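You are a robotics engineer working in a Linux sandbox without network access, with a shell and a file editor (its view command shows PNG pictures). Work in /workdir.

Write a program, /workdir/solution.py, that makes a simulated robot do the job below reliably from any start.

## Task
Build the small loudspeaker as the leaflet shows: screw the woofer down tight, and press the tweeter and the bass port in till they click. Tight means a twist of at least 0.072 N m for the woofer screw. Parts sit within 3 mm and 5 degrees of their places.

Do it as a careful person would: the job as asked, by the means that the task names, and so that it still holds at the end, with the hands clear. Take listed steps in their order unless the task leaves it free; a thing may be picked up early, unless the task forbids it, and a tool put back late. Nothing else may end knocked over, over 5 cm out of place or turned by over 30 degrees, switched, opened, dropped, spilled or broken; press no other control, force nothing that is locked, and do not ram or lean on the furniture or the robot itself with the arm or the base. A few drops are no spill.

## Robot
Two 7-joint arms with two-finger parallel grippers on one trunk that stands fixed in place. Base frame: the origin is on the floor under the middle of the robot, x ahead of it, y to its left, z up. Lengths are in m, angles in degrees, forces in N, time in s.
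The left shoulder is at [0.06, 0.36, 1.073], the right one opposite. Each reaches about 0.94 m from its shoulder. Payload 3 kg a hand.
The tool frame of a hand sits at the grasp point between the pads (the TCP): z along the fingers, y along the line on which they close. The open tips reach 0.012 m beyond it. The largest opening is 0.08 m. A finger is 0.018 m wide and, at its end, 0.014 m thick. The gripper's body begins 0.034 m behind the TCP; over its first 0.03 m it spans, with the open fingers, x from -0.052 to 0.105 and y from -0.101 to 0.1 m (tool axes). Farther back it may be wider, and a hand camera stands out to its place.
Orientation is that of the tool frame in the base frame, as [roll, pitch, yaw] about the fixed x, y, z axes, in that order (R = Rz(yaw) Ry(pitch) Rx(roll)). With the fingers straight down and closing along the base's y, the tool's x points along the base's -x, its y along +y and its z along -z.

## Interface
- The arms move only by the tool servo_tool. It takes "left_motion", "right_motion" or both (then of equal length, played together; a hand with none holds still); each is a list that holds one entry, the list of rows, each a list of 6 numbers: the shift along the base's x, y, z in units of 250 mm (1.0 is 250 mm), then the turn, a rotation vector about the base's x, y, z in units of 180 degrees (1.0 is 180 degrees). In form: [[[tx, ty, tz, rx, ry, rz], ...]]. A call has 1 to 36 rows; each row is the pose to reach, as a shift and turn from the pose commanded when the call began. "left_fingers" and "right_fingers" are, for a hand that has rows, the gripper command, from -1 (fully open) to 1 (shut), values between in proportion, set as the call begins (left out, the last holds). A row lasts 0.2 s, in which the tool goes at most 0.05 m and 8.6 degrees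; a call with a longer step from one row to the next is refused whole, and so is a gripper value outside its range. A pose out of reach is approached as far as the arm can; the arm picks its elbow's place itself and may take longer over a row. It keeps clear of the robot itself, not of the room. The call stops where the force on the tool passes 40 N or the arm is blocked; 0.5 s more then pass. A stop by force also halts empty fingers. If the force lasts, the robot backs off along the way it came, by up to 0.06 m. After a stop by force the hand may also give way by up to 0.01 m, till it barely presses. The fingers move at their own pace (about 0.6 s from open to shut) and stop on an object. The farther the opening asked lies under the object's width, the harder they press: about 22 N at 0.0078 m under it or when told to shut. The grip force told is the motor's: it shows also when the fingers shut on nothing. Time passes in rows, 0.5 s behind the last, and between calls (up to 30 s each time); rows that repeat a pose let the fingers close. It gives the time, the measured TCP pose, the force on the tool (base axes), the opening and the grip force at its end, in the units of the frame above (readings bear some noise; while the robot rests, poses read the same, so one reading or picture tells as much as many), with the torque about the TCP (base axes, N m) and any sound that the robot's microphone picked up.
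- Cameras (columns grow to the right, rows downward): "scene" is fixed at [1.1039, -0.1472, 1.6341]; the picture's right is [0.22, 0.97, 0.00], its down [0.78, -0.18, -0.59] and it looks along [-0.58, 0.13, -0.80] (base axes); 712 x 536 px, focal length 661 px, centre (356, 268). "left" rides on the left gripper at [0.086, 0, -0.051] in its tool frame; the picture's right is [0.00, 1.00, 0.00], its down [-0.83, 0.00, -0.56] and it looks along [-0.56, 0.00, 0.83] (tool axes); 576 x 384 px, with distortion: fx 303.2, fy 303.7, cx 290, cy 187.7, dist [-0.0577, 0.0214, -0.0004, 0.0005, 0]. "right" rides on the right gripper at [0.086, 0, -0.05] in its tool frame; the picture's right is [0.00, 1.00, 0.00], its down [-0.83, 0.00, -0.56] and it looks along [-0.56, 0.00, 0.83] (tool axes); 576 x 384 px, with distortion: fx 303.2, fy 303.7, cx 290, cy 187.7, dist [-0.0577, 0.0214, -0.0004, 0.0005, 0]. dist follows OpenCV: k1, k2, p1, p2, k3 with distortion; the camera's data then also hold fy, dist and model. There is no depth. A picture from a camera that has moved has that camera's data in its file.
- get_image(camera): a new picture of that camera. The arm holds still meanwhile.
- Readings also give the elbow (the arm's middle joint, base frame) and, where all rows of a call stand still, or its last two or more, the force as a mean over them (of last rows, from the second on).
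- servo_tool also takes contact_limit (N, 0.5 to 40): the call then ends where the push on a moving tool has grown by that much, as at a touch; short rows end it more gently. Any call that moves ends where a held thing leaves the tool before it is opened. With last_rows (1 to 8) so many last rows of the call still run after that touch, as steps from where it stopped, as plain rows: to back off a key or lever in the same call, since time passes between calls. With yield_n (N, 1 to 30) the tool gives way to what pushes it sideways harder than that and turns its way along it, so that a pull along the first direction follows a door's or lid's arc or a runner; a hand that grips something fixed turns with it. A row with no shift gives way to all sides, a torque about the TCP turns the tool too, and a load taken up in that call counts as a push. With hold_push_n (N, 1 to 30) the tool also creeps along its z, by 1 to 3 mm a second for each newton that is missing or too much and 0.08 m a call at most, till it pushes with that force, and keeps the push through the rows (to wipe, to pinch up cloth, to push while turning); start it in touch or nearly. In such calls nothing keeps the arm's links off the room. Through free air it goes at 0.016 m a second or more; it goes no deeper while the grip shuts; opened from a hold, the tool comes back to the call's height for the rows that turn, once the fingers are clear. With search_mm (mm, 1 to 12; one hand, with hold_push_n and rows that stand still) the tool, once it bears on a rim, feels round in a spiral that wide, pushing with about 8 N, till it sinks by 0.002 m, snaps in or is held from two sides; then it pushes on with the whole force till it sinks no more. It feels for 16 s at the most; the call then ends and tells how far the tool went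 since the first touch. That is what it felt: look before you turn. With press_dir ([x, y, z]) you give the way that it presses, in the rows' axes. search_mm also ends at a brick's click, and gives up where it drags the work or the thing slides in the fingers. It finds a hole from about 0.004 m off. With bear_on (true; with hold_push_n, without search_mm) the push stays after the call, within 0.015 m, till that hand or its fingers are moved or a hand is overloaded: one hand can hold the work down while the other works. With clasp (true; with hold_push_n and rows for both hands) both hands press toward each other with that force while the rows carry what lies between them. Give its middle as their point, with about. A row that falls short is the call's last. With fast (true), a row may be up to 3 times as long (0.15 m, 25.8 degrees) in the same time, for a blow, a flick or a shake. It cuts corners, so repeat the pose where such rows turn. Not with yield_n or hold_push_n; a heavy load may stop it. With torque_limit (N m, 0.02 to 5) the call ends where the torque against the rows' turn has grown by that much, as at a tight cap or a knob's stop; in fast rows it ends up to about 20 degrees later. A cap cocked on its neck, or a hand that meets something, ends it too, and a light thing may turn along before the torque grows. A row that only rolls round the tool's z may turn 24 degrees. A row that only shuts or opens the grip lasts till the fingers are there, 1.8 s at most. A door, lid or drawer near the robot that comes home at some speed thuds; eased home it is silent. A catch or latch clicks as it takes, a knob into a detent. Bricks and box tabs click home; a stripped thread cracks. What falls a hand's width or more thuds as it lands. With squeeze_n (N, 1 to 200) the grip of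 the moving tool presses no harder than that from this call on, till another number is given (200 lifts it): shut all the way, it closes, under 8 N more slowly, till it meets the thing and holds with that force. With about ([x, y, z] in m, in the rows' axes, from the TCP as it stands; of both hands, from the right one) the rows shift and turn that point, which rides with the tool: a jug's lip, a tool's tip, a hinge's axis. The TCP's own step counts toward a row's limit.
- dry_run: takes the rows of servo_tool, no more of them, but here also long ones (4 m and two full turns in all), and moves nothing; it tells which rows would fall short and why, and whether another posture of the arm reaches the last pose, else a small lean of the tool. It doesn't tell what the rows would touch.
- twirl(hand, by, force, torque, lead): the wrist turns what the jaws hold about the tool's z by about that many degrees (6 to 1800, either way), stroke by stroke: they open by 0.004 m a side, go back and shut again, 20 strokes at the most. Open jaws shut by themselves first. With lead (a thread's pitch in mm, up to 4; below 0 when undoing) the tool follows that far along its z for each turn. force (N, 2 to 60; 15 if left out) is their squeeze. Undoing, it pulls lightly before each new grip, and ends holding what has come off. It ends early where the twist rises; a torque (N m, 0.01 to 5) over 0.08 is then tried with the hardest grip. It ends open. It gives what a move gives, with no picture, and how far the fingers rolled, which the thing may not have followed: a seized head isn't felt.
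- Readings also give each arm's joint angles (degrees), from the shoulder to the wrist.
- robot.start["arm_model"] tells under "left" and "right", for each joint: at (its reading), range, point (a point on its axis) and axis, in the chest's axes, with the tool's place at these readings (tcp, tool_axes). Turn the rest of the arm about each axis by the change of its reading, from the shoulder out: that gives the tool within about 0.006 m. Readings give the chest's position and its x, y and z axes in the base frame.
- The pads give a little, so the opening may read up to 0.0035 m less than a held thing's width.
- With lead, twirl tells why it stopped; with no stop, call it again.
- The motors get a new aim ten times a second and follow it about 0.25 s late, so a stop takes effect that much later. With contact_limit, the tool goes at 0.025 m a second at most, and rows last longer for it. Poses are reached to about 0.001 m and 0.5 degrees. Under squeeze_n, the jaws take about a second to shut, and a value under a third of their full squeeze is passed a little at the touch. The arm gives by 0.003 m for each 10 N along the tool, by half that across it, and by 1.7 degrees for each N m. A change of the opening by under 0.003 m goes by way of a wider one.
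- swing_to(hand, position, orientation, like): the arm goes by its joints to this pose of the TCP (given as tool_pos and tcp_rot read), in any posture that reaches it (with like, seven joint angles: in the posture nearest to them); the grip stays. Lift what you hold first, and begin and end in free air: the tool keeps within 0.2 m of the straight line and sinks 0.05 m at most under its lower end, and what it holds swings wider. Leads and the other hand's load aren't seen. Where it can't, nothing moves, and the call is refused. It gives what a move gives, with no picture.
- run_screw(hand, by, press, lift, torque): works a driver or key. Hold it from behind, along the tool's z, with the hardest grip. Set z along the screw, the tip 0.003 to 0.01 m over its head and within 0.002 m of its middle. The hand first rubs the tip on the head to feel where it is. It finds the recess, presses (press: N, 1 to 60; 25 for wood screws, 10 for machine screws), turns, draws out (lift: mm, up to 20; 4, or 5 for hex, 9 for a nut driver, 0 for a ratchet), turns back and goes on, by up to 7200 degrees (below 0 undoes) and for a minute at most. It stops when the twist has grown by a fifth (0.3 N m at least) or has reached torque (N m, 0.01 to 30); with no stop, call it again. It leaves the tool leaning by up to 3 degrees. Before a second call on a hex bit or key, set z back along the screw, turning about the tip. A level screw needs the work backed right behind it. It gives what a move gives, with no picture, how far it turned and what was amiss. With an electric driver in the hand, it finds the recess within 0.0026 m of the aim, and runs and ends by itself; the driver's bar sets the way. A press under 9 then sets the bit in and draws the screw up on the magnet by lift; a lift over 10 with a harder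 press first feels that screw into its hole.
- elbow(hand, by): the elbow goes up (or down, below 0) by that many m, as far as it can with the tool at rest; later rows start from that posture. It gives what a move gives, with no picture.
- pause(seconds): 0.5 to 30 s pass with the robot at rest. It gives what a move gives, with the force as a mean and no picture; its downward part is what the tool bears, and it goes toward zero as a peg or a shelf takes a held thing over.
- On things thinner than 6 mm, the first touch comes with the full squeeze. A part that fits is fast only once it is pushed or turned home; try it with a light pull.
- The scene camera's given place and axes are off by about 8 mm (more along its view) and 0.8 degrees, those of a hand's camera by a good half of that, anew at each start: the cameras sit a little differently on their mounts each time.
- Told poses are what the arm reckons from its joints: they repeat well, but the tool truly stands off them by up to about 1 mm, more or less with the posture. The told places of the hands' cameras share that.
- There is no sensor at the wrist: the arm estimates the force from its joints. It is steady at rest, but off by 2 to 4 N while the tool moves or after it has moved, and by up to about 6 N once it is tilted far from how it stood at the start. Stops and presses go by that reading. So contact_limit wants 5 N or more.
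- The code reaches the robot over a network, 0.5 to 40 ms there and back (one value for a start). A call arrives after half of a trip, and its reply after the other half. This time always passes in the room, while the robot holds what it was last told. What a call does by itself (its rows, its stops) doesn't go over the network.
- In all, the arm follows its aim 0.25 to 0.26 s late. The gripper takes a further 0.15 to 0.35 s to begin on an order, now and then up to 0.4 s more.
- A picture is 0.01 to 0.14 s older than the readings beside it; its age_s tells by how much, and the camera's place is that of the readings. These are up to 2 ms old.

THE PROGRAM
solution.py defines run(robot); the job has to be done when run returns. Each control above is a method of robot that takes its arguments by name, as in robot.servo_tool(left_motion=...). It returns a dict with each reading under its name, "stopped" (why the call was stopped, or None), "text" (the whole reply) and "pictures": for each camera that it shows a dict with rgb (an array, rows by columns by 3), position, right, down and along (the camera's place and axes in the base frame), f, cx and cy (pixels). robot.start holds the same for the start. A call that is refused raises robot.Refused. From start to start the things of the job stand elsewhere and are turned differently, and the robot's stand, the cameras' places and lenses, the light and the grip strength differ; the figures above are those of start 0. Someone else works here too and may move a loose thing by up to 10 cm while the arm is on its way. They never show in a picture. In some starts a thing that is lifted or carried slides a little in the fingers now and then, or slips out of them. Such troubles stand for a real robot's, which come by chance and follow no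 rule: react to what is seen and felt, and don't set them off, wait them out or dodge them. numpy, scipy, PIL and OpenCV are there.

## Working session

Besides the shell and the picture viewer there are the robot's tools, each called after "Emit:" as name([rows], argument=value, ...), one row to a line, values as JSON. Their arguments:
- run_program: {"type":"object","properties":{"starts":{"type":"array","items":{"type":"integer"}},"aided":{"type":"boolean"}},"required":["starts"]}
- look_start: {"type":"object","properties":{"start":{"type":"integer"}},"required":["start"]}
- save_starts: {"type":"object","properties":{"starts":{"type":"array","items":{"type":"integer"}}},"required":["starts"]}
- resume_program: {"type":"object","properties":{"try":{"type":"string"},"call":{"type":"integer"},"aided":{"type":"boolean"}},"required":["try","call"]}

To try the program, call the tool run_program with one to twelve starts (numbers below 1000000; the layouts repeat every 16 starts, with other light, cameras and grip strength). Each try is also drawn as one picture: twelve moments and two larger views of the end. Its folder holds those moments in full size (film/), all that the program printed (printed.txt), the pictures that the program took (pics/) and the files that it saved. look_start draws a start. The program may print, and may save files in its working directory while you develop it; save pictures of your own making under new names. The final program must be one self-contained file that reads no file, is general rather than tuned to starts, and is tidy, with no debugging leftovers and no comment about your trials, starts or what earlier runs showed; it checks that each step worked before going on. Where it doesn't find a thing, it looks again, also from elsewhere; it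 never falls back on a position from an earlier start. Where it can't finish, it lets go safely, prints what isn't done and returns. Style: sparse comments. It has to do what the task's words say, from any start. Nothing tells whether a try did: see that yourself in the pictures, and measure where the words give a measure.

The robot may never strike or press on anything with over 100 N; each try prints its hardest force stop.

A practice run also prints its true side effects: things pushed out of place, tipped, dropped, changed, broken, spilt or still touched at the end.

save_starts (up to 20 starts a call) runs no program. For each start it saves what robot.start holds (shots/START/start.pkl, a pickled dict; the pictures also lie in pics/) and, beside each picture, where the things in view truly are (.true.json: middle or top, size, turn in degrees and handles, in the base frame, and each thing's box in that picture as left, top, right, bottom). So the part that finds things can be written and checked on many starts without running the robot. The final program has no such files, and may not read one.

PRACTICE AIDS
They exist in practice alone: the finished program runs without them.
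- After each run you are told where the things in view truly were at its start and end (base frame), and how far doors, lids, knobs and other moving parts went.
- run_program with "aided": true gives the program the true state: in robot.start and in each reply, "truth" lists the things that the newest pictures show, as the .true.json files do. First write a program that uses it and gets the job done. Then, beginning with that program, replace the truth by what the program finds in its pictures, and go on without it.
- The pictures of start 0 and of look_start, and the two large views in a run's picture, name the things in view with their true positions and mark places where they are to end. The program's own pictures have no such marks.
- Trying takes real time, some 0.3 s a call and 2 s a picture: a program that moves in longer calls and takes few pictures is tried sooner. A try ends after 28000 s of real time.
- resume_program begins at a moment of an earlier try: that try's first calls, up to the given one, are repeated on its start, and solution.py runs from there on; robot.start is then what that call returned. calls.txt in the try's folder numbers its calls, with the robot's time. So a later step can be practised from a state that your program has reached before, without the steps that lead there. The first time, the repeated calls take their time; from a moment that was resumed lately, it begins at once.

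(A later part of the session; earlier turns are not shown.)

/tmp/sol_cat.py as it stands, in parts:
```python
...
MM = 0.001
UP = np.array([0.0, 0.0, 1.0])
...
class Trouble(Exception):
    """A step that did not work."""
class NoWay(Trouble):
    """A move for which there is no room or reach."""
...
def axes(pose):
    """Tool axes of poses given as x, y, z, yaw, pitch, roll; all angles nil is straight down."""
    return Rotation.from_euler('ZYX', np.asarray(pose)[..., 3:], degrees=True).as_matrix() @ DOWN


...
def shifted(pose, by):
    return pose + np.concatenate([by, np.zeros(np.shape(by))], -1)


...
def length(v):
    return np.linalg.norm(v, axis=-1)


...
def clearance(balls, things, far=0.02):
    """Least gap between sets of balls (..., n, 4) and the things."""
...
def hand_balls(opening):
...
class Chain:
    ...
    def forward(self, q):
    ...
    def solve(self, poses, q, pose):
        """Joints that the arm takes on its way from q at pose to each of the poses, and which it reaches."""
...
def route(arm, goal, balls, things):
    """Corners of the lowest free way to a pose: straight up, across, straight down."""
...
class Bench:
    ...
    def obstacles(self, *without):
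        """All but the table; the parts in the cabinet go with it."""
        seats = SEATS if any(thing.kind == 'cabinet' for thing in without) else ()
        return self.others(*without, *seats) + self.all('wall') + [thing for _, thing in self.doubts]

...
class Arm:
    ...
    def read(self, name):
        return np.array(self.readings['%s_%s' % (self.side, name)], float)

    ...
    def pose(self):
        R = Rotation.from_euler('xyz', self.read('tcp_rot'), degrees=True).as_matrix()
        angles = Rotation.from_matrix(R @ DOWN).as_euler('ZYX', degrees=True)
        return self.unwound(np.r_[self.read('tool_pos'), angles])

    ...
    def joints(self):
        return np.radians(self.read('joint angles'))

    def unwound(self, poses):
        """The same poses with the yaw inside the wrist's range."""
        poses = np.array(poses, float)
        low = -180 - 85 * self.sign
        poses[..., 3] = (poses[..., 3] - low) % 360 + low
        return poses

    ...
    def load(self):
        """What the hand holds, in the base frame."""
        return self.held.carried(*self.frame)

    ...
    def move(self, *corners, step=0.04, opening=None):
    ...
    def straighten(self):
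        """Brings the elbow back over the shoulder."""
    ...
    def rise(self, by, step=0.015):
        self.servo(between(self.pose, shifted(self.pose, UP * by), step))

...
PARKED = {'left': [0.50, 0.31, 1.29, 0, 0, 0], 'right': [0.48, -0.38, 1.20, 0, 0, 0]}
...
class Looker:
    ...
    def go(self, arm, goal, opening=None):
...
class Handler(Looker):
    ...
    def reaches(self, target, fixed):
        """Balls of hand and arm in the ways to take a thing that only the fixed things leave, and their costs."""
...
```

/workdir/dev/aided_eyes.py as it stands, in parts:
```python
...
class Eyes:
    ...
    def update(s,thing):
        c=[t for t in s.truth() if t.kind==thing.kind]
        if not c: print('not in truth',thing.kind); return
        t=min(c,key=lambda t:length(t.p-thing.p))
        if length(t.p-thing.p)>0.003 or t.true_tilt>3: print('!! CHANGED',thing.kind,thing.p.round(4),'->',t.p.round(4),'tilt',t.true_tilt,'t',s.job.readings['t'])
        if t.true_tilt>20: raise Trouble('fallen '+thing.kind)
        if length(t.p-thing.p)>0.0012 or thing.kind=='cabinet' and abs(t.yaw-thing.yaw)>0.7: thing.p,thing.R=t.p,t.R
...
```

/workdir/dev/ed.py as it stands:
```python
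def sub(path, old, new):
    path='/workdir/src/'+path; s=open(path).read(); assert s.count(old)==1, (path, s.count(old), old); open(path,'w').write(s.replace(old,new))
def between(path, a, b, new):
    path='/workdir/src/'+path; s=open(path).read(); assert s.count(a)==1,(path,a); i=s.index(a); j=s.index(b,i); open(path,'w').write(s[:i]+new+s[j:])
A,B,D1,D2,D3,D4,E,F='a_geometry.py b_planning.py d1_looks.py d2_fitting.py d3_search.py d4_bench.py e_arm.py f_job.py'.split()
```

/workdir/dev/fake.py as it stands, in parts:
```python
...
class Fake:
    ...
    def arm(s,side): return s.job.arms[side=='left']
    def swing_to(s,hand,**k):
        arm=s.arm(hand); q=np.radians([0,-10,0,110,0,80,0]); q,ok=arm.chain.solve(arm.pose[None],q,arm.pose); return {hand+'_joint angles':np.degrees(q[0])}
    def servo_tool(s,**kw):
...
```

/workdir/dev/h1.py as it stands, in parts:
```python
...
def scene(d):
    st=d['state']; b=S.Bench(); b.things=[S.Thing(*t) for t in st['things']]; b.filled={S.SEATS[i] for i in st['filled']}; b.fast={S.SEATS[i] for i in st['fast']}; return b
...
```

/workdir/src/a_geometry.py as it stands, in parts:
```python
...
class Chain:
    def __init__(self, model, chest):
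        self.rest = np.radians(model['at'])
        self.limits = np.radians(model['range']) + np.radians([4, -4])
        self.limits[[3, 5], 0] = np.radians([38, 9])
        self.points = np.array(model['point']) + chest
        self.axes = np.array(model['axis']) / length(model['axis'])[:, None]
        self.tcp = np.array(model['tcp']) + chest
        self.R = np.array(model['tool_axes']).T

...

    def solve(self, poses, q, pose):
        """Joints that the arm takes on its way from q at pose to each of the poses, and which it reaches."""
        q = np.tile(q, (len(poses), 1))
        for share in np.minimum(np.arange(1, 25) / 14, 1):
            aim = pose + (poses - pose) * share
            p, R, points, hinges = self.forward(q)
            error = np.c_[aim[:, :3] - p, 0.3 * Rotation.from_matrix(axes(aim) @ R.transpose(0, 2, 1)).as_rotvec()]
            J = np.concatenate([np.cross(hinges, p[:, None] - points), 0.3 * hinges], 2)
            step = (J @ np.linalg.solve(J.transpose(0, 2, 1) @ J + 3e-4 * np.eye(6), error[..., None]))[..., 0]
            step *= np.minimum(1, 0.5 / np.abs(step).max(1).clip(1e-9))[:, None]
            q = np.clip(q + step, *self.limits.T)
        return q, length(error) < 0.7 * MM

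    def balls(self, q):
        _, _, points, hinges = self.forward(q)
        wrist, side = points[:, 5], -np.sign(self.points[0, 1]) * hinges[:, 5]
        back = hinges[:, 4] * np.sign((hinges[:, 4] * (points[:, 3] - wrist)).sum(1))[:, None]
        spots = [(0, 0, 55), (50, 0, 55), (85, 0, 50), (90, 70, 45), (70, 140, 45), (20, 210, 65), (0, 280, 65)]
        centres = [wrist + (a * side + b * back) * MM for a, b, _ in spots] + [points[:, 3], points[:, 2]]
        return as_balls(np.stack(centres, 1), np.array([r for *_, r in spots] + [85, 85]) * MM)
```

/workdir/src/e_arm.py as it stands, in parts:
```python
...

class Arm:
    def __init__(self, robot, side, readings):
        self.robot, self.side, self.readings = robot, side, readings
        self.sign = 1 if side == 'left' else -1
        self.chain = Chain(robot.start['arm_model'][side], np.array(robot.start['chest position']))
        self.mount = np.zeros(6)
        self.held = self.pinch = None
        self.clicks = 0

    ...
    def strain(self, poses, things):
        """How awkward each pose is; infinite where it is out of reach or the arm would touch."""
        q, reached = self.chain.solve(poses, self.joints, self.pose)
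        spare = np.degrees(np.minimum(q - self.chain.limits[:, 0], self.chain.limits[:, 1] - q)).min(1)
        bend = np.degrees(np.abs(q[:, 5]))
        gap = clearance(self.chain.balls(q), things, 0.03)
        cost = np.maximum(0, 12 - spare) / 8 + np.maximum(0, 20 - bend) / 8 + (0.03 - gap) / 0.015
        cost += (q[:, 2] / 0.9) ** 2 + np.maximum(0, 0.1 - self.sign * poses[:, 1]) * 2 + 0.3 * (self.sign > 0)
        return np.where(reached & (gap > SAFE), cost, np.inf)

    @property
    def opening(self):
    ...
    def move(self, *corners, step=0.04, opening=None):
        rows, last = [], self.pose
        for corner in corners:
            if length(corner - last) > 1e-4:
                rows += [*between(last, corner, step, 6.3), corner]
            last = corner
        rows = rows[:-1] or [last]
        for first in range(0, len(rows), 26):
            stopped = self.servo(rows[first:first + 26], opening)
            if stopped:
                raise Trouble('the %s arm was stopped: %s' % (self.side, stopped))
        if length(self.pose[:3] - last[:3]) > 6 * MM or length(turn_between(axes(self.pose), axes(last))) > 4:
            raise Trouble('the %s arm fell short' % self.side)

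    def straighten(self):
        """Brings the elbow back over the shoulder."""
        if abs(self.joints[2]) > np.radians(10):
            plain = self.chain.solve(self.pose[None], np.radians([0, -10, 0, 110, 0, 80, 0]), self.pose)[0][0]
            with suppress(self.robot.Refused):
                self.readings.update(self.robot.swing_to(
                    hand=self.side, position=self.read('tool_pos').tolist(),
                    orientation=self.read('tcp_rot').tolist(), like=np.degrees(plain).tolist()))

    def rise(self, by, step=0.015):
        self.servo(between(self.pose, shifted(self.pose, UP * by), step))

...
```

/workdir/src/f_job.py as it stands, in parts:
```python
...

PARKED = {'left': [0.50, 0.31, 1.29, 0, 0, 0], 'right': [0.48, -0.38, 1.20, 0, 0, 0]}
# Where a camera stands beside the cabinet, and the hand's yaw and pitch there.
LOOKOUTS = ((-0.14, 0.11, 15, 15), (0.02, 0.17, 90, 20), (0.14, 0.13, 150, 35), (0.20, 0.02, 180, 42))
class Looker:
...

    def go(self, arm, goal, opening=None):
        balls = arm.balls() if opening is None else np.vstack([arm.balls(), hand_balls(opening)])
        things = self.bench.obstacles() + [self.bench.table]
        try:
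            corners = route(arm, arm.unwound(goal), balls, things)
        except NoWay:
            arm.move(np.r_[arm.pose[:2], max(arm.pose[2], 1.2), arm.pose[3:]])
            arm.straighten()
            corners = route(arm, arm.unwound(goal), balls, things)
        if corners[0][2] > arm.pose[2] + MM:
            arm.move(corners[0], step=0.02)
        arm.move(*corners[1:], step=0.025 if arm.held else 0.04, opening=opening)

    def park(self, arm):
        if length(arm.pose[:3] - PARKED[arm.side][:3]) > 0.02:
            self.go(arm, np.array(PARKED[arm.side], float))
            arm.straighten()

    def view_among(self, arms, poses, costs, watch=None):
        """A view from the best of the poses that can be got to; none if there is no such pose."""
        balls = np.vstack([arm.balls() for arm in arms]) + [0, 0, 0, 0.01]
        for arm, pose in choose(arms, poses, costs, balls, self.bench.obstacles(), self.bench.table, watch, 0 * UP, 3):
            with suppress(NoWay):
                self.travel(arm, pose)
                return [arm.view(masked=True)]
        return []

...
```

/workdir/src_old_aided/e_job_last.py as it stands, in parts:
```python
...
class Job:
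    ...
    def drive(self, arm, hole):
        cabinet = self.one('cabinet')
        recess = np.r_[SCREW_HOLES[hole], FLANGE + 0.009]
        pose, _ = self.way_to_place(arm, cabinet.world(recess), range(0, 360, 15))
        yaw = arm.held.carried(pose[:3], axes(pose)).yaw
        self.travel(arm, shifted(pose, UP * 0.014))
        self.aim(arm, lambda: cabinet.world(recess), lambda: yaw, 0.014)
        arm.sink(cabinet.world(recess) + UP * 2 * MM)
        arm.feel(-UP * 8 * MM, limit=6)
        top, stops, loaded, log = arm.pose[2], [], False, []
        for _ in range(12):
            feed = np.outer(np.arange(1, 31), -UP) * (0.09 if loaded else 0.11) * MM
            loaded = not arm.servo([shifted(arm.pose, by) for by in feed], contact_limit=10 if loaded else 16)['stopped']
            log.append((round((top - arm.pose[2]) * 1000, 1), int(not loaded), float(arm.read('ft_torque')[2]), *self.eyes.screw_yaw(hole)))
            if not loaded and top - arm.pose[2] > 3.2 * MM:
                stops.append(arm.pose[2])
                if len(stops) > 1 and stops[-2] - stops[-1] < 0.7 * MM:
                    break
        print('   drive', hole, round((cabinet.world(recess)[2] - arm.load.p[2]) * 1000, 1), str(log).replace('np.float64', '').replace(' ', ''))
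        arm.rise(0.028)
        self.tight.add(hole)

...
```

```bash
cd /workdir && grep "# search\|# map\|SETBACK\|pic.*close" runs/039_start9/log.txt | sed 's/np.float64//g' | cut -c1-420 | head -30; cat dev/pv.py; cat dev/h1.py
```

```text
   # search woofer 17 [((0.8), [404.0, 30.0, 730.0], 0)]
   # search port 17 [((0.8), [411.0, -126.0, 730.0], 0), ((0.14), [534.0, 143.0, 730.0], 0), ((0.08), [643.0, -76.0, 730.0], 0), ((0.04), [839.0, -125.0, 730.0], 0)]
   # search tweeter 17 [((0.76), [533.0, 171.0, 730.0], 0), ((0.09), [657.0, 138.0, 730.0], 0), ((0.07), [422.0, 73.0, 730.0], 0), ((0.07), [483.0, 25.0, 730.0], 0), ((0.0), [381.0, 54.0, 730.0], 0)]
   # search screw 17 [((0.57), [545.0, 125.0, 730.0], 0), ((0.51), [659.0, 9.0, 730.0], 0), ((0.47), [482.0, 32.0, 730.0], 0), ((0.43), [834.0, -99.0, 732.0], 83), ((0.29), [840.0, 25.0, 730.0], 0), ((0.35), [730.0, -85.0, 734.0], 106)]
   # map [('cabinet', [562.0, -2.0]), ('leaflet', [588.0, 262.0]), ('stand', [707.0, 92.0]), ('driver', [707.0, 91.0]), ('block', [715.0, -27.0]), ('rack', [937.0, -12.0]), ('hand driver', [649.0, -108.0]), ('wall', [0.0, 514.0]), ('woofer', [404.0, 30.0]), ('port', [411.0, -126.0]), ('tweeter', [533.0, 171.0]), ('screw', [545.0, 125.0]), ('screw', [659.0, 9.0]), ('screw', [482.0, 32.0])] doubts [((0.43), 'screw', [8
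   # SETBACK Trouble('the screw is not in sight') 
   # search port 9 [((0.84), [411.0, -126.0, 730.0], 0)]
   # search tweeter 9 [((0.77), [533.0, 171.0, 730.0], 0)]
   # search screw 9 [((0.32), [840.0, 25.0, 730.0], 0), ((0.23), [338.0, 224.0, 730.0], 0), ((0.19), [338.0, 183.0, 730.0], 0), ((0.18), [640.0, -8.0, 730.0], 0), ((0.28), [317.0, 183.0, 732.0], 83), ((0.28), [426.0, 77.0, 834.0], 99)]
   # map [('cabinet', [489.0, -2.0]), ('leaflet', [589.0, 262.0]), ('stand', [707.0, 92.0]), ('driver', [707.0, 90.0]), ('block', [715.0, -27.0]), ('rack', [937.0, -12.0]), ('hand driver', [650.0, -107.0]), ('wall', [0.0, 514.0]), ('port', [411.0, -126.0]), ('tweeter', [533.0, 171.0])] doubts [((0.32), 'screw', [840.0, 25.0, 730.0], 0), ((0.23), 'screw', [338.0, 224.0, 730.0], 0), ((0.19), 'screw', [338.0, 183.0, 730
170 pic 44 left close_views<look_round
172 pic 45 left close_views<look_round
   # search screw 2 [((0.32), [842.0, 32.0, 730.0], 0)]
176 pic 46 left close_views<look_round
178 pic 47 left close_views<look_round
   # search screw 2 [((0.15), [319.0, 215.0, 730.0], 0), ((0.19), [331.0, 204.0, 750.0], 180), ((0.13), [330.0, 237.0, 732.0], 83), ((0.11), [332.0, 240.0, 750.0], 180)]
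   # SETBACK Trouble('the left arm fell short') 
   # SETBACK Trouble('the left arm fell short') 
   # SETBACK Trouble('the left arm fell short') 
import sys,cv2,pickle,numpy as np
# pv.py run cols n[:x0,y0,x1,y1[:scale]] ...  (upright coordinates)
def show(run,cols,specs,out='/tmp/o.png'):
    ims=[]
    for s in specs:
        a=s.split(':'); r=run
        if '/' in a[0]: r,a[0]=a[0].split('/')
        d=pickle.load(open('/workdir/runs/%s/p%03d.pkl'%(r,int(a[0])),'rb')); im=d['pic']['rgb'][...,::-1]
        if d['side']!='scene': im=im[::-1,::-1]
        if len(a)>1 and a[1]: x0,y0,x1,y1=map(int,a[1].split(',')); im=im[y0:y1,x0:x1]
        k=float(a[2]) if len(a)>2 else 1
        im=cv2.resize(im,None,fx=k,fy=k,interpolation=cv2.INTER_CUBIC); cv2.putText(im,a[0]+d['side'][0],(3,14),0,.5,(0,0,255),1); ims.append(im)
    tile(ims,cols,out)
def tile(ims,cols,out='/tmp/o.png'):
    ims=[np.dstack([i]*3) if i.ndim==2 else i for i in ims]
    H=max(i.shape[0] for i in ims); W=max(i.shape[1] for i in ims)
    M=np.zeros((H*((len(ims)+cols-1)//cols),W*cols,3),np.uint8)
    for k,i in enumerate(ims): M[k//cols*H:k//cols*H+i.shape[0],k%cols*W:k%cols*W+i.shape[1]]=i
    cv2.imwrite(out,M)
if __name__=='__main__': show(sys.argv[1],int(sys.argv[2]),sys.argv[3:])
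from show import *
def scene(d):
    st=d['state']; b=S.Bench(); b.things=[S.Thing(*t) for t in st['things']]; b.filled={S.SEATS[i] for i in st['filled']}; b.fast={S.SEATS[i] for i in st['fast']}; return b
def ov(d,v,t,others,k=5,r=36):
    c=v.pixels(t.world([0,0,.01])[None])[0].astype(int); x0,y0=c[0]-r,max(c[1]-r,0)
    im=d['pic']['rgb'][y0:y0+2*r,x0:x0+2*r][...,::-1]; im=cv2.resize(np.uint8(255*(im/255.)**.7),None,fx=k,fy=k,interpolation=cv2.INTER_CUBIC)
    e=S.Edges(v,t,others); o,s=e.peaks(); m=(s*np.exp(-.5*o**2)).max(1)
    for u,x in zip(e.at,m): cv2.circle(im,tuple(int(c) for c in np.round((u-[x0,y0]+.5)*k-.5)),1,(0,255,0) if x>.4 else (0,0,255),-1)
    return np.ascontiguousarray(im[::-1,::-1])
if __name__=='__main__':
  ims=[]
  for n in map(int,sys.argv[2:]):
    d=pk(sys.argv[1],n); v,i=mkview(d); b=scene(d); p,R,w=tool(d); h=held_of(d,i); pin=d['state']['pinch'][i]
    fr=p+R@pin,R; O=b.others()
    fits=[S.refine(S.nudged(h,S.spread_of(0,0,0,r,q,0),*fr),[v],O,S.spread_of(1,.5,2,2,2,1),fr) for r in range(-16,17,4) for q in (-6,0,6)]
    print(n,'true tilt',true_screw(d,p)['tilt'],'pinch',pin*1000)
    for s,t in sorted(fits,key=lambda f:-f[0])[:4]:
        w=t.within(p,R); print('   %.2f tilt %.1f'%(s,t.tilt),'tip',w.p*1000,'head',w.world([0,0,.018])*1000)
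    ims+=[ov(d,v,h,O),ov(d,v,S.best(fits)[1],O)]
  tile(ims,4,'/tmp/show.png')
```

```bash
cd /workdir && python dev/pv.py 039_start9 2 44 46 && cat dev/show.py && grep -n "pic 1[0-9] \|pic 2[0-3] " runs/039_start9/log.txt | head -14; python - <<'E'
import json,glob
for f in sorted(glob.glob('/workdir/shots/9/pics/*scene.true.json')):
    d=json.load(open(f))
    for x in (d if isinstance(d,list) else d.get('things',d)):
        if 'screw' in x['name']: print(x['name'],x.get('centre'),x.get('size'))
E
```

```text
from vis import *
# usage: show.py run n1 n2 ... : crop round the held thing / a kind
def mkview(d):
    st=d['state']; i=['right','left'].index(d['side'])
    return view(d,{d['side']:st['mounts'][i]}),i
def held_of(d,i):
    h=d['state']['held'][i]
    if not h: return None
    p,R,w=tool(d); return S.Thing(*h).carried(p,R)
def true_screw(d,near):
    c=[x for x in d['last']['truth'] if x['name']=='woofer screw']
    return min(c,key=lambda x:np.linalg.norm(np.array(x['centre'])-near)) if c else None
if __name__=='__main__':
    run=sys.argv[1]; ims=[]
    for n in map(int,sys.argv[2:]):
        d=pk(run,n); v,i=mkview(d); h=held_of(d,i); p,R,w=tool(d)
        c=v.pixels((h.world([0,0,.01]) if h else p+R[:,2]*.035)[None])[0].astype(int)
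        im=d['pic']['rgb'][max(c[1]-45,0):c[1]+45,c[0]-45:c[0]+45][::-1,::-1,::-1]
        im=cv2.resize(np.uint8(255*(im/255.)**.7),None,fx=4,fy=4,interpolation=cv2.INTER_CUBIC)
        cv2.putText(im,str(n),(5,20),0,.6,(0,255,255),1); ims.append(cv2.resize(im,(300,300)))
        print(n,d['tag'],true_screw(d,p))
    while len(ims)%4: ims.append(np.zeros_like(ims[0]))
    cv2.imwrite('/tmp/show.png',np.vstack([np.hstack(ims[i:i+4]) for i in range(0,len(ims),4)]))
23:23 pic 10 left view_about<calibrate<look_round
25:25 pic 11 left view_about<calibrate<look_round
27:27 pic 12 left view_about<calibrate<look_round
29:29 pic 13 left view_about<calibrate<look_round
34:34 pic 14 right view_about<calibrate<look_round
36:36 pic 15 right view_about<calibrate<look_round
38:38 pic 16 right view_about<calibrate<look_round
40:40 pic 17 right view_about<calibrate<look_round
47:42 pic 18 right grasp<take<fetch<fit
53:47 pic 19 right take<fetch<fit
58:50 pic 20 right aim<insert<fit
69:59 pic 21 right fit
73:61 pic 22 right grasp<take<fetch<fit
82:68 pic 23 right aim<insert<fit
woofer screw [0.545, 0.124, 0.74] [0.009, 0.009, 0.02]
woofer screw [0.839, 0.025, 0.74] [0.009, 0.009, 0.02]
woofer screw [0.482, 0.031, 0.74] [0.009, 0.009, 0.02]
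woofer screw [0.659, 0.009, 0.74] [0.009, 0.009, 0.02]
cross screwdriver [0.752, -0.105, 0.745] [0.204, 0.034, 0.031]
electric cross screwdriver [0.707, 0.09, 0.889] [0.042, 0.042, 0.134]
woofer screw block [0.715, -0.027, 0.742] [0.144, 0.036, 0.024]
electric cross screwdriver shaft [0.707, 0.091, 0.785] None
```

View /tmp/o.png

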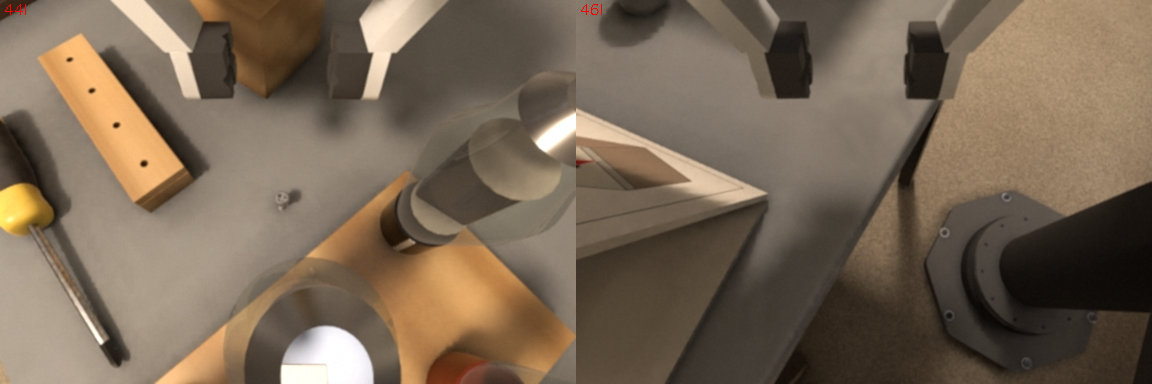

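```bash
cd /workdir/dev && python - <<'E'
from ed import *
sub(A,"""        self.limits[[3, 5], 0] = np.radians([38, 9])
""","")
between(A,"    def solve(self, poses, q, pose):","    def balls(self, q):",'''    def solve(self, poses, q, pose):
        """Joints that the arm takes on its way from q at pose to each of the poses, and which it reaches.

        It must not stretch out, nor straighten its wrist on the way, which would then flip."""
        q, bent = np.broadcast_to(q, (len(poses), 7)), True
        for share in np.minimum(np.arange(1, 25) / 14, 1):
            aim = pose + (poses - pose) * share
            p, R, points, hinges = self.forward(q)
            error = np.c_[aim[:, :3] - p, 0.3 * Rotation.from_matrix(axes(aim) @ R.transpose(0, 2, 1)).as_rotvec()]
            J = np.concatenate([np.cross(hinges, p[:, None] - points), 0.3 * hinges], 2)
            step = (J @ np.linalg.solve(J.transpose(0, 2, 1) @ J + 3e-4 * np.eye(6), error[..., None]))[..., 0]
            step *= np.minimum(1, 0.5 / np.abs(step).max(1).clip(1e-9))[:, None]
            q = np.clip(q + step, *self.limits.T)
            bent &= q[:, 5] > np.radians(9)
        return q, bent & (q[:, 3] > np.radians(38)) & (length(error) < 0.7 * MM)

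''')
sub(E,"""        q, reached = self.chain.solve(poses, self.joints, self.pose)
        spare = np.degrees(np.minimum(q - self.chain.limits[:, 0], self.chain.limits[:, 1] - q)).min(1)
        bend = np.degrees(np.abs(q[:, 5]))
        gap = clearance(self.chain.balls(q), things, 0.03)
        cost = np.maximum(0, 12 - spare) / 8 + np.maximum(0, 20 - bend) / 8 + (0.03 - gap) / 0.015
""","""        q, reached = self.chain.solve(poses, self.joints, self.pose)
        twisted = reached & (np.abs(q[:, 4]) > np.radians(70))
        if twisted.any():
            reached[twisted] = self.chain.solve(shifted(poses[twisted], UP * 0.25), q[twisted], poses[twisted])[1]
        spare = np.degrees(np.minimum(q - self.chain.limits[:, 0], self.chain.limits[:, 1] - q)).min(1)
        gap = clearance(self.chain.balls(q), things, 0.03)
        cost = np.maximum(0, [12 - spare, *([[50], [22]] - np.degrees(q.T[[3, 5]]))]).T @ [1 / 8, 1 / 8, 1 / 5]
        cost += (0.03 - gap) / 0.015
""")
between(E,"    def straighten(self):","    def rise(",'''    def swing_home(self):
        """Goes by its joints to the parking place, in the plainest posture."""
        plain = self.chain.solve(self.home[None], np.radians([0, -10, 0, 110, 0, 80, 0]), self.home)[0][0]
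        with suppress(self.robot.Refused):
            self.readings.update(self.robot.swing_to(
                hand=self.side, position=self.home[:3].tolist(), orientation=[180, 0, 180], like=np.degrees(plain).tolist()))

''')
sub(E,"raise Trouble('the %s arm fell short' % self.side)","raise NoWay('the %s arm fell short' % self.side)")
sub(E,"""        self.mount = np.zeros(6)
""","""        self.home = np.r_[PARKED[side], 0, 0, 0]
        self.mount = np.zeros(6)
""")
sub(E,"class Arm:","""PARKED = {'left': [0.50, 0.31, 1.29], 'right': [0.48, -0.38, 1.20]}


class Arm:""")
sub(F,"""PARKED = {'left': [0.50, 0.31, 1.29, 0, 0, 0], 'right': [0.48, -0.38, 1.20, 0, 0, 0]}
""","")
between(F,"    def go(self, arm, goal, opening=None):","    def view_among",'''    def go(self, arm, goal, opening=None):
        try:
            self.follow_route(arm, goal, opening)
        except NoWay:
            arm.rise(max(0, 1.2 - arm.pose[2]))
            arm.swing_home()
            self.follow_route(arm, goal, opening)

    def follow_route(self, arm, goal, opening):
        balls = arm.balls() if opening is None else np.vstack([arm.balls(), hand_balls(opening)])
        corners = route(arm, arm.unwound(goal), balls, self.bench.obstacles() + [self.bench.table])
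        if corners[0][2] > arm.pose[2] + MM:
            arm.move(corners[0], step=0.02)
        arm.move(*corners[1:], step=0.025 if arm.held else 0.04, opening=opening)

    def park(self, arm):
        if length(arm.pose[:3] - arm.home[:3]) > 0.02:
            self.go(arm, arm.home)
            if abs(arm.joints[2]) > np.radians(10):
                arm.swing_home()

''')
E
cd /workdir && python - <<'E'
s=open('dev/fake.py').read()
s=s.replace("""arm=s.arm(hand); q=np.radians([0,-10,0,110,0,80,0]); q,ok=arm.chain.solve(arm.pose[None],q,arm.pose); return {hand+'_joint angles':np.degrees(q[0])}""",
"""arm=s.arm(hand); (np.linalg.norm(arm.pose[:3]-arm.home[:3])>.03) and print('[swing %s]'%sys._getframe(4).f_code.co_name,end=' '); return {hand+'_joint angles':np.array(k['like']),hand+'_tool_pos':k['position'],hand+'_tcp_rot':k['orientation']}""")
open('dev/fake.py','w').write(s)
E
(timeout 560 python dev/fake.py 0 1 2 3 4 5 6 7 > /tmp/f1.txt 2>&1 & timeout 560 python dev/fake.py 8 9 10 11 12 13 14 15 > /tmp/f2.txt 2>&1; wait); cat /tmp/f1.txt /tmp/f2.txt | cut -c1-420
```

```text
== 0 l:woof [-6, 0, 0] r:scre [86, -5, -8] r:scre [-76, 35, 0] r:scre [180, 45, 0] l:cabi [0, 0, 0] r:scre [161, 0, 0] l:cabi [0, 0, 0] l:driv [26, 0, 0] r:twee [-22, -5, 0] l:port [-2, 5, 0] The loudspeaker is built.
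   calls 193 time 18 {}
== 1 r:woof [-5, 0, 0] r:scre [-87, 0, 0] r:scre [123, 10, 0] r:scre [2, -25, 0] r:scre [214, 5, 16] l:driv [-9, 0, 0] l:twee [-56, 5, 0] r:port [3, 5, 0] The loudspeaker is built.
   calls 175 time 14 {}
== 2 r:woof [-35, 0, 0] r:scre [-9, -15, 0] r:scre [125, 35, 0] r:scre [-81, 40, 0] l:driv [-7, 0, 0] l:scre [-14, 35, 0] l:driv [-7, 0, 0] l:driv [-7, 0, 0] l:twee [-37, 15, 0] r:port [166, 30, 0] The loudspeaker is built.
   calls 190 time 16 {}
== 3 l:woof [-71, 0, 0] l:scre [-145, 10, 0] r:scre [-2, 15, 0] l:scre [3, 0, -8] r:scre [190, -10, -8] l:driv [-17, 0, 0] l:twee [-69, 10, 0] r:port [3, 5, 0] The loudspeaker is built.
   calls 177 time 13 {}
== 4 l:woof [-4, 0, 0] r:scre [67, 10, 0] r:scre [-3, -10, 0] l:scre [79, 35, 0] r:scre [-87, 40, 0] l:driv [23, 0, 0] r:twee [125, 10, 0] l:port [-32, 10, 0] The loudspeaker is built.
   calls 174 time 13 {}
== 5 r:woof [136, 0, 0] l:scre [88, 25, 0] l:driv [-16, 0, 0] l:scre [-23, 10, 8] r:port [5, 0, 0] l:scre [-158, 40, 0] l:cabi [1, 0, 0] l:scre [88, 5, 0] r:cabi [1, 0, 0] l:driv [-16, 0, 0] l:driv [-16, 0, 0] l:twee [-152, 25, 0] r:port [5, 0, 0] The loudspeaker is built.
   calls 225 time 27 {}
== 6 r:woof [-28, 0, 0] r:scre [-67, 5, 0] l:scre [-4, -5, 0] l:scre [-111, 10, 0] r:scre [-49, 35, 0] l:driv [0, 0, 0] l:twee [-89, 15, 0] r:port [4, 0, 0] The loudspeaker is built.
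   calls 170 time 9 {}
== 7 r:woof [-19, 0, 0] r:scre [-71, 25, 0] l:scre [-1, -25, 8] r:scre [-87, 40, 0] l:scre [33, 25, -16] l:driv [6, 0, 0] l:twee [-150, 20, 0] l:port [-81, 5, 0] The loudspeaker is built.
   calls 170 time 14 {}
== 8 r:woof [-24, 0, 0] r:scre [5, 5, 0] r:scre [98, 0, -8] r:scre [-37, -15, -8] r:cabi [-3, 0, 0] l:scre [-171, 5, 0] l:cabi [9, 0, 0] l:driv [8, 0, 0] l:twee [-17, 10, 0] r:port [157, 25, 0] The loudspeaker is built.
   calls 189 time 17 {}
== 9 r:woof [-42, 0, 0] r:scre [104, 35, 0] r:scre [175, 40, 0] r:scre [-3, -25, 16] l:cabi [3, 0, 0] l:scre [-83, 5, 0] l:cabi [3, 0, 0] l:driv [13, 0, 0] l:twee [-58, 5, 0] r:port [3, 10, 0] The loudspeaker is built.
   calls 193 time 21 {}
== 10 r:woof [-35, 0, 0] l:scre [3, -5, 0] l:scre [85, -5, 0] l:scre [24, 35, 8] r:port [0, 0, 0] l:scre [0, -15, 8] l:driv [8, 0, 0] l:twee [-63, 10, 0] r:port [5, -5, 0] The loudspeaker is built.
   calls 188 time 18 {}
== 11 l:woof [-30, 0, 0] r:scre [87, 0, 0] r:scre [91, -5, 8] r:scre [1, -20, 8] r:scre [-64, 30, 0] l:driv [28, 0, 0] l:twee [0, 15, 0] r:port [23, 5, 0] The loudspeaker is built.
   calls 178 time 15 {}
== 12 l:woof [-6, 0, 0] r:scre [102, -20, 0] r:scre [-16, -5, 8] r:scre [200, 5, 16] l:scre [64, 40, -8] l:driv [-13, 0, 0] l:twee [-17, 10, 0] r:port [88, 0, 0] The loudspeaker is built.
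   calls 175 time 14 {}
== 13 r:woof [-40, 0, 0] r:scre [5, 5, 0] r:scre [95, 15, 0] l:scre [-116, 25, 8] l:scre [3, -5, 0] l:driv [-21, 0, 0] l:twee [52, 10, 0] r:port [4, 0, 0] The loudspeaker is built.
   calls 171 time 16 {}
== 14 l:woof [3, 0, 0] l:scre [-52, 15, 0] r:scre [-83, 20, 0] l:scre [-162, 35, 0] r:scre [-4, -20, 24] l:driv [-4, 0, 0] l:twee [-5, 10, 0] l:port [-73, 0, 0] The loudspeaker is built.
   calls 176 time 14 {}
== 15 r:woof [-27, 0, 0] r:scre [81, 0, 0] l:scre [-74, -5, -8] r:scre [107, 30, -8] r:scre [-11, -20, 16] l:driv [-6, 0, 0] l:twee [-49, 10, 0] r:port [12, 5, 0] The loudspeaker is built.
   calls 175 time 15 {}
```

```bash
cd /workdir && grep -n "port\|drag" runs/039_start5/log.txt | sed 's/np.float64//g' | cut -c1-250 | head -50
```

```text
43:   # search port 17 [((0.73), [417.0, 107.0, 730.0], 0), ((0.1), [453.0, 187.0, 730.0], 0), ((0.06), [557.0, 210.0, 730.0], 0)]
46:   # map [('cabinet', [555.0, 96.0]), ('leaflet', [585.0, 305.0]), ('stand', [690.0, 187.0]), ('driver', [689.0, 186.0]), ('block', [715.0, 73.0]), ('rack', [937.0, 87.0]), ('hand driver', [635.0, -17.0]), ('wall', [0.0, 552.0]), ('woofer', [400.0
115:   # locate 0.55 port err [-1.5  0.7  0.5] yaw 75.0 tilt 0.0/0
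121:   # gripped 0.69 port err [-1.3  0.5 -0.5] yaw 75.0 tilt 0.7/0 hand [0.1 0.1 0.3]
128:   # locate 0.77 port err [-1.5  0.8  0.5] yaw 75.4 tilt 0.0/0
202:164 t304.7 l move<travel<approach<grasp<drag<make_room<fetch<fit [0.5564, 0.1845, 0.8577] [180.0, 0.0, -178.9] w0.0299 F[-0.8, -1.1, 1.6] q[18, 17, 1, 132, -1, 31, 21] 
203:165 pic 38 left grasp<drag<make_room<fetch<fit
205:166 t306.7 l feel<grasp<drag<make_room<fetch<fit [0.5536, 0.1839, 0.8322] [180.0, -0.1, -178.9] w0.0299 F[-0.3, -0.7, 1.0] q[18, 20, 1, 132, -1, 28, 21] 
206:167 t307.6 l feel<grasp<drag<make_room<fetch<fit [0.5546, 0.1832, 0.8276] [180.0, 0.0, -178.9] w0.0299 F[-0.5, -0.1, 0.9] q[18, 21, 1, 132, -1, 27, 21] 
207:168 t309.5 l fingers<grasp<drag<make_room<fetch<fit [0.5541, 0.184, 0.8277] [180.0, 0.0, -179.0] w0.02 F[-0.7, 0.8, 2.6] q[18, 21, 1, 132, -1, 27, 21] 
208:169 t311.0 l fingers<grasp<drag<make_room<fetch<fit [0.554, 0.184, 0.8277] [180.0, 0.0, -179.0] w0.02 F[-0.2, 0.5, 0.5] q[18, 21, 1, 132, -1, 27, 21] 
209:170 t315.3 l move<drag<make_room<fetch<fit [0.4963, 0.1386, 0.8278] [179.9, 0.3, -178.7] w0.02 F[2.2, 2.8, 2.5] q[24, 17, 2, 140, -2, 24, 30] 
210:171 t317.0 l fingers<release<drag<make_room<fetch<fit [0.4951, 0.1381, 0.8275] [179.9, 0.3, -179.1] w0.031 F[-0.6, -0.5, 0.7] q[24, 17, 2, 140, -2, 24, 30] 
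211:172 t318.3 l rise<release<drag<make_room<fetch<fit [0.4947, 0.1383, 0.857] [179.9, 0.3, -179.1] w0.031 F[0.0, 0.7, -0.5] q[24, 12, 3, 140, -2, 28, 29] 
212:173 pic 39 left drag<make_room<fetch<fit
239:193 t351.8 r move<park<travel<approach<grasp<drag<put_back [0.4797, -0.3805, 1.2004] [179.6, 0.2, -180.0] w0.0188 F[-0.2, 2.4, -0.1] q[41, -32, -34, 125, -18, 83, 13] 
240:194 t353.8 r straighten<park<travel<approach<grasp<drag<put_back [0.4801, -0.38, 1.2009] [179.6, 0.1, -179.8] w0.0188 F[1.0, 0.2, 0.7] q[-1, -25, -2, 125, 0, 80, -3] 
241:195 t356.7 l move<travel<approach<grasp<drag<put_back [0.493, 0.1387, 0.8573] [180.0, 0.0, -178.4] w0.0299 F[-0.4, 0.5, -0.1] q[21, 12, 6, 140, -2, 28, 30] 
242:196 pic 43 left grasp<drag<put_back
244:197 t358.6 l feel<grasp<drag<put_back [0.4964, 0.1366, 0.833] [-179.9, 0.0, -178.5] w0.0299 F[0.2, -0.5, 1.1] q[21, 16, 5, 139, -3, 25, 31] 
245:198 t359.5 l feel<grasp<drag<put_back [0.4956, 0.1369, 0.8268] [-179.9, 0.0, -178.5] w0.0299 F[-1.5, -0.5, 1.2] q[22, 17, 5, 139, -3, 24, 31] 
246:199 t361.2 l fingers<grasp<drag<put_back [0.4957, 0.1374, 0.8267] [-179.9, 0.0, -178.4] w0.02 F[-0.9, 2.4, 0.6] q[22, 17, 5, 139, -4, 24, 31] 
247:200 t362.7 l fingers<grasp<drag<put_back [0.4957, 0.1374, 0.8267] [-179.9, 0.0, -178.4] w0.02 F[-0.9, 2.3, 1.0] q[22, 17, 5, 139, -4, 24, 31] 
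248:201 t367.0 l move<drag<put_back [0.5547, 0.1832, 0.8268] [180.0, 0.1, -179.4] w0.02 F[-6.8, -2.7, 4.4] q[16, 21, 4, 132, -3, 27, 22] 
249:202 t369.6 l fingers<release<drag<put_back [0.5548, 0.1833, 0.8268] [180.0, 0.1, -179.4] w0.031 F[-1.7, -0.1, -0.4] q[16, 21, 4, 132, -3, 27, 22] 
250:203 t370.9 l rise<release<drag<put_back [0.5553, 0.1839, 0.857] [180.0, 0.1, -179.4] w0.031 F[-0.5, 1.1, -0.4] q[15, 17, 4, 132, -2, 31, 22] 
251:204 pic 44 left drag<put_back
407:   # locate raised Trouble('the port is not where it was seen') last share 0.05
408:   # SETBACK Trouble('the port is not where it was seen') 
453:   # search port 9 [((0.72), [421.0, 37.0, 743.0], 85), ((0.11), [476.0, 101.0, 730.0], 0), ((0.07), [595.0, 210.0, 730.0], 0), ((0.04), [513.0, 210.0, 730.0], 0), ((0.03), [342.0, 326.0, 730.0], 0), ((0.13), [740.0, 229.0, 743.0], 85)]
454:   # map [('cabinet', [555.0, 94.0]), ('leaflet', [585.0, 305.0]), ('stand', [689.0, 187.0]), ('driver', [692.0, 184.0]), ('block', [715.0, 73.0]), ('rack', [936.0, 88.0]), ('hand driver', [635.0, -16.0]), ('wall', [0.0, 553.0])] doubts [((0.72),
461:   # search port 2 [((0.55), [420.0, 34.0, 736.0], 85)]
462:   # SETBACK NoWay('no room to take the port') 
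```

```bash
cd /workdir && sed -n '113,135p' runs/039_start5/log.txt | cut -c1-200; python - <<'E'
import pickle,glob
last=None
for f in sorted(glob.glob('/workdir/runs/039_start5/p*.pkl')):
    d=pickle.load(open(f,'rb'))
    for x in d['last'].get('truth',[]):
        if x['name']=='bass port':
            k=(x['centre'],x.get('tilt'))
            if k!=last: print(f[-8:],d['call'],d['tag'],k)
            last=k
E
```

```text
94 t204.5 r move<travel<approach<grasp<take<make_room<fetch<fit [0.4168, 0.1054, 0.8242] [179.7, -0.1, -179.9] w0.0502 F[0.1, 2.1, 0.2] q[31, 31, 21, 119, -19, 34, 65] 
95 pic 27 right grasp<take<make_room<fetch<fit
   # locate 0.55 port err [-1.5  0.7  0.5] yaw 75.0 tilt 0.0/0
96 t207.0 r feel<grasp<take<make_room<fetch<fit [0.4164, 0.1082, 0.8017] [179.7, -0.1, -179.9] w0.0502 F[0.0, 0.5, 0.2] q[32, 34, 20, 118, -20, 32, 66] 
97 t207.9 r feel<grasp<take<make_room<fetch<fit [0.4164, 0.106, 0.7951] [179.7, -0.1, -179.9] w0.0502 F[0.8, 1.4, 0.8] q[32, 34, 19, 118, -21, 31, 66] 
98 t210.0 r fingers<grasp<take<make_room<fetch<fit [0.4163, 0.106, 0.7952] [179.7, -0.1, -179.9] w0.0339 F[0.2, 1.0, 2.0] q[32, 34, 19, 118, -21, 31, 66] 
99 t211.5 r fingers<grasp<take<make_room<fetch<fit [0.4163, 0.106, 0.7952] [179.7, -0.1, -179.9] w0.0339 F[0.5, 1.2, 2.0] q[32, 34, 19, 118, -21, 31, 66] 
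100 pic 28 right take<make_room<fetch<fit
   # gripped 0.69 port err [-1.3  0.5 -0.5] yaw 75.0 tilt 0.7/0 hand [0.1 0.1 0.3]
101 t212.3 r move<travel<set_down<make_room<fetch<fit [0.4167, 0.1057, 0.8098] [179.7, -0.1, -179.9] w0.0339 F[1.4, 1.7, -1.4] q[32, 32, 20, 118, -20, 32, 66] 
102 t214.4 r move<travel<set_down<make_room<fetch<fit [0.4015, 0.0171, 0.8107] [180.0, -0.9, 135.4] w0.0339 F[1.2, 1.6, 0.1] q[34, 22, 12, 135, -9, 24, 99] 
103 t216.9 r feel<set_down<make_room<fetch<fit [0.4012, 0.0166, 0.7954] [180.0, -0.8, 135.5] w0.0339 F[1.6, 1.3, 2.2] q[35, 24, 11, 135, -10, 22, 99] ['touch']
104 t218.6 r fingers<release<set_down<make_room<fetch<fit [0.4012, 0.0166, 0.7954] [180.0, -0.8, 135.0] w0.0447 F[1.3, 1.1, 0.7] q[35, 24, 11, 135, -10, 22, 100] 
105 t219.9 r rise<release<set_down<make_room<fetch<fit [0.4009, 0.0167, 0.8255] [180.0, -0.8, 135.0] w0.0447 F[0.0, 1.6, -1.3] q[34, 20, 13, 136, -8, 26, 98] 
106 pic 29 right set_down<make_room<fetch<fit
   # locate 0.77 port err [-1.5  0.8  0.5] yaw 75.4 tilt 0.0/0
107 t225.2 r move<park<travel<approach<grasp<take<fetch<fit [0.4804, -0.3803, 1.1995] [179.7, 0.0, 180.0] w0.0447 F[0.8, 1.2, 0.7] q[12, -26, -12, 126, -5, 80, 2] 
108 t226.3 r straighten<park<travel<approach<grasp<take<fetch<fit [0.4806, -0.3807, 1.1997] [179.8, 0.0, 179.9] w0.0447 F[-0.5, 2.0, 1.1] q[-1, -25, -2, 125, 0, 80, -2] 
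109 t232.0 l move<travel<approach<grasp<take<fetch<fit [0.4659, 0.102, 0.8124] [179.9, -34.9, 20.0] w0.0188 F[-1.8, -1.3, 2.2] q[24, 19, 11, 140, -92, 31, -40] 
110 t232.9 l move<travel<approach<grasp<take<fetch<fit [0.4662, 0.1022, 0.7825] [-179.8, -35.2, 20.0] w0.0188 F[0.4, -1.5, 0.3] q[25, 24, 10, 138, -97, 32, -35] 
111 pic 30 left grasp<take<fetch<fit
   # locate 0.50 screw err [-0.2 -1.2  0. ] yaw -42.0 tilt 0.0/0
112 t234.9 l feel<grasp<take<fetch<fit [0.4656, 0.1012, 0.7586] [-179.7, -35.2, 20.0] w0.0188 F[-1.4, -0.4, 0.6] q[25, 28, 10, 135, -100, 33, -32] 
p001.pkl 3 view_about<survey<look_round ([0.418, 0.106, 0.762], 0)
p028.pkl 100 take<make_room<fetch<fit ([0.418, 0.106, 0.763], 0)
p029.pkl 106 set_down<make_room<fetch<fit ([0.402, 0.016, 0.762], 0)
p060.pkl 324 grasp<take<fetch<fit ([0.454, 0.07, 0.75], 76)
p061.pkl 326 view_about<survey<look_round ([0.444, 0.059, 0.746], 85)
```

```bash
cd /workdir && sed -n '398,410p' runs/039_start5/log.txt | cut -c1-220; python - <<'E'
import pickle,glob
print([ (int(f[-7:-4]),d['call']) for f in sorted(glob.glob('/workdir/runs/039_start5/p*.pkl')) for d in [pickle.load(open(f,'rb'))] for x in d['last'].get('truth',[]) if x['name']=='bass port'][25:])
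E
python dev/pv.py 039_start5 2 59 60; ls runs/039_start5 | grep -v pkl; tail -n 12 runs/039_start5/printed.txt | cut -c1-250
```

```text
316 t602.7 l press_home [0.5566, 0.1602, 0.8528] [-179.9, 0.1, 89.8] w0.022 F[0.5, -0.4, 1.3] q[-5, 21, 26, 130, -16, 32, -57] 
317 t603.8 l press_home [0.5568, 0.1601, 0.8525] [-179.9, 0.1, 89.8] w0.022 F[0.4, 0.0, 3.0] q[-5, 21, 26, 130, -16, 32, -57] 
318 t604.9 l press_home [0.5568, 0.16, 0.8515] [-180.0, 0.0, 89.9] w0.0217 F[-1.3, 0.6, 5.2] q[-4, 21, 25, 130, -17, 32, -57] ['heard: snap']
319 t606.0 l rise<press_home [0.5564, 0.1602, 0.8795] [-179.9, 0.1, 89.9] w0.022 F[1.1, 0.2, -1.0] q[-6, 17, 27, 130, -13, 35, -59] 
320 t607.1 l move<park<travel<approach<grasp<take<fetch<fit [0.557, 0.1603, 0.9091] [-179.9, 0.1, 89.9] w0.022 F[-0.4, -0.5, -0.2] q[-7, 13, 29, 130, -10, 39, -61] 
321 t610.6 l move<park<travel<approach<grasp<take<fetch<fit [0.4995, 0.3105, 1.2911] [-179.9, 0.4, -179.9] w0.022 F[0.8, -0.3, 1.2] q[-22, -21, 22, 107, 8, 93, -1] 
322 t612.0 l straighten<park<travel<approach<grasp<take<fetch<fit [0.4994, 0.31, 1.2915] [-180.0, 0.3, 179.9] w0.022 F[0.1, -0.7, 1.8] q[2, -19, 3, 107, 1, 92, 5] 
323 t615.4 r move<travel<approach<grasp<take<fetch<fit [0.3998, 0.0164, 0.8251] [179.9, 0.0, -174.6] w0.0499 F[0.6, 0.7, 0.5] q[24, 21, 22, 135, -18, 26, 55] 
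324 pic 60 right grasp<take<fetch<fit
   # locate raised Trouble('the port is not where it was seen') last share 0.05
   # SETBACK Trouble('the port is not where it was seen') 
325 t618.0 r move<travel<view_about<survey<look_round [0.5239, 0.0201, 1.1437] [-179.9, -20.0, 179.9] w0.0499 F[1.2, 0.8, -0.3] q[14, 20, 27, 81, 4, 96, 40] 
326 pic 61 right view_about<survey<look_round
[(26, 91), (27, 95), (28, 100), (29, 106), (30, 111), (31, 118), (32, 127), (33, 135), (34, 144), (35, 148), (36, 155), (37, 163), (38, 165), (39, 173), (40, 176), (41, 183), (42, 192), (43, 196), (44, 204), (45, 207), (46, 212), (47, 215), (48, 232), (49, 246), (50, 262), (51, 276), (52, 285), (53, 288), (54, 290), (55, 292), (56, 297), (57, 300), (58, 309), (59, 312), (60, 324), (61, 326), (62, 328), (63, 330), (64, 332), (65, 334), (66, 339), (67, 341), (68, 343), (69, 345), (70, 349), (71, 351), (72, 353), (73, 355), (74, 357), (75, 361), (76, 363), (77, 365), (78, 367), (79, 369), (80, 373)]
calls.txt
film
film.png
log.txt
pics
printed.txt
solution.py
Setback: Trouble('the port is not where it was seen') call 324 pic 60 ['fit', 'fetch', 'take', 'grasp', 'locate']
Setback: Trouble('the cabinet is not in sight') call 345 pic 69 ['look_round', 'map_large', 'find_cabinet']
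Setback: NoWay('no room to take the port') call 373 pic 80 ['fit', 'fetch']
Not done: set the bass port in; press the bass port home.
calls 374 t 706.4
```

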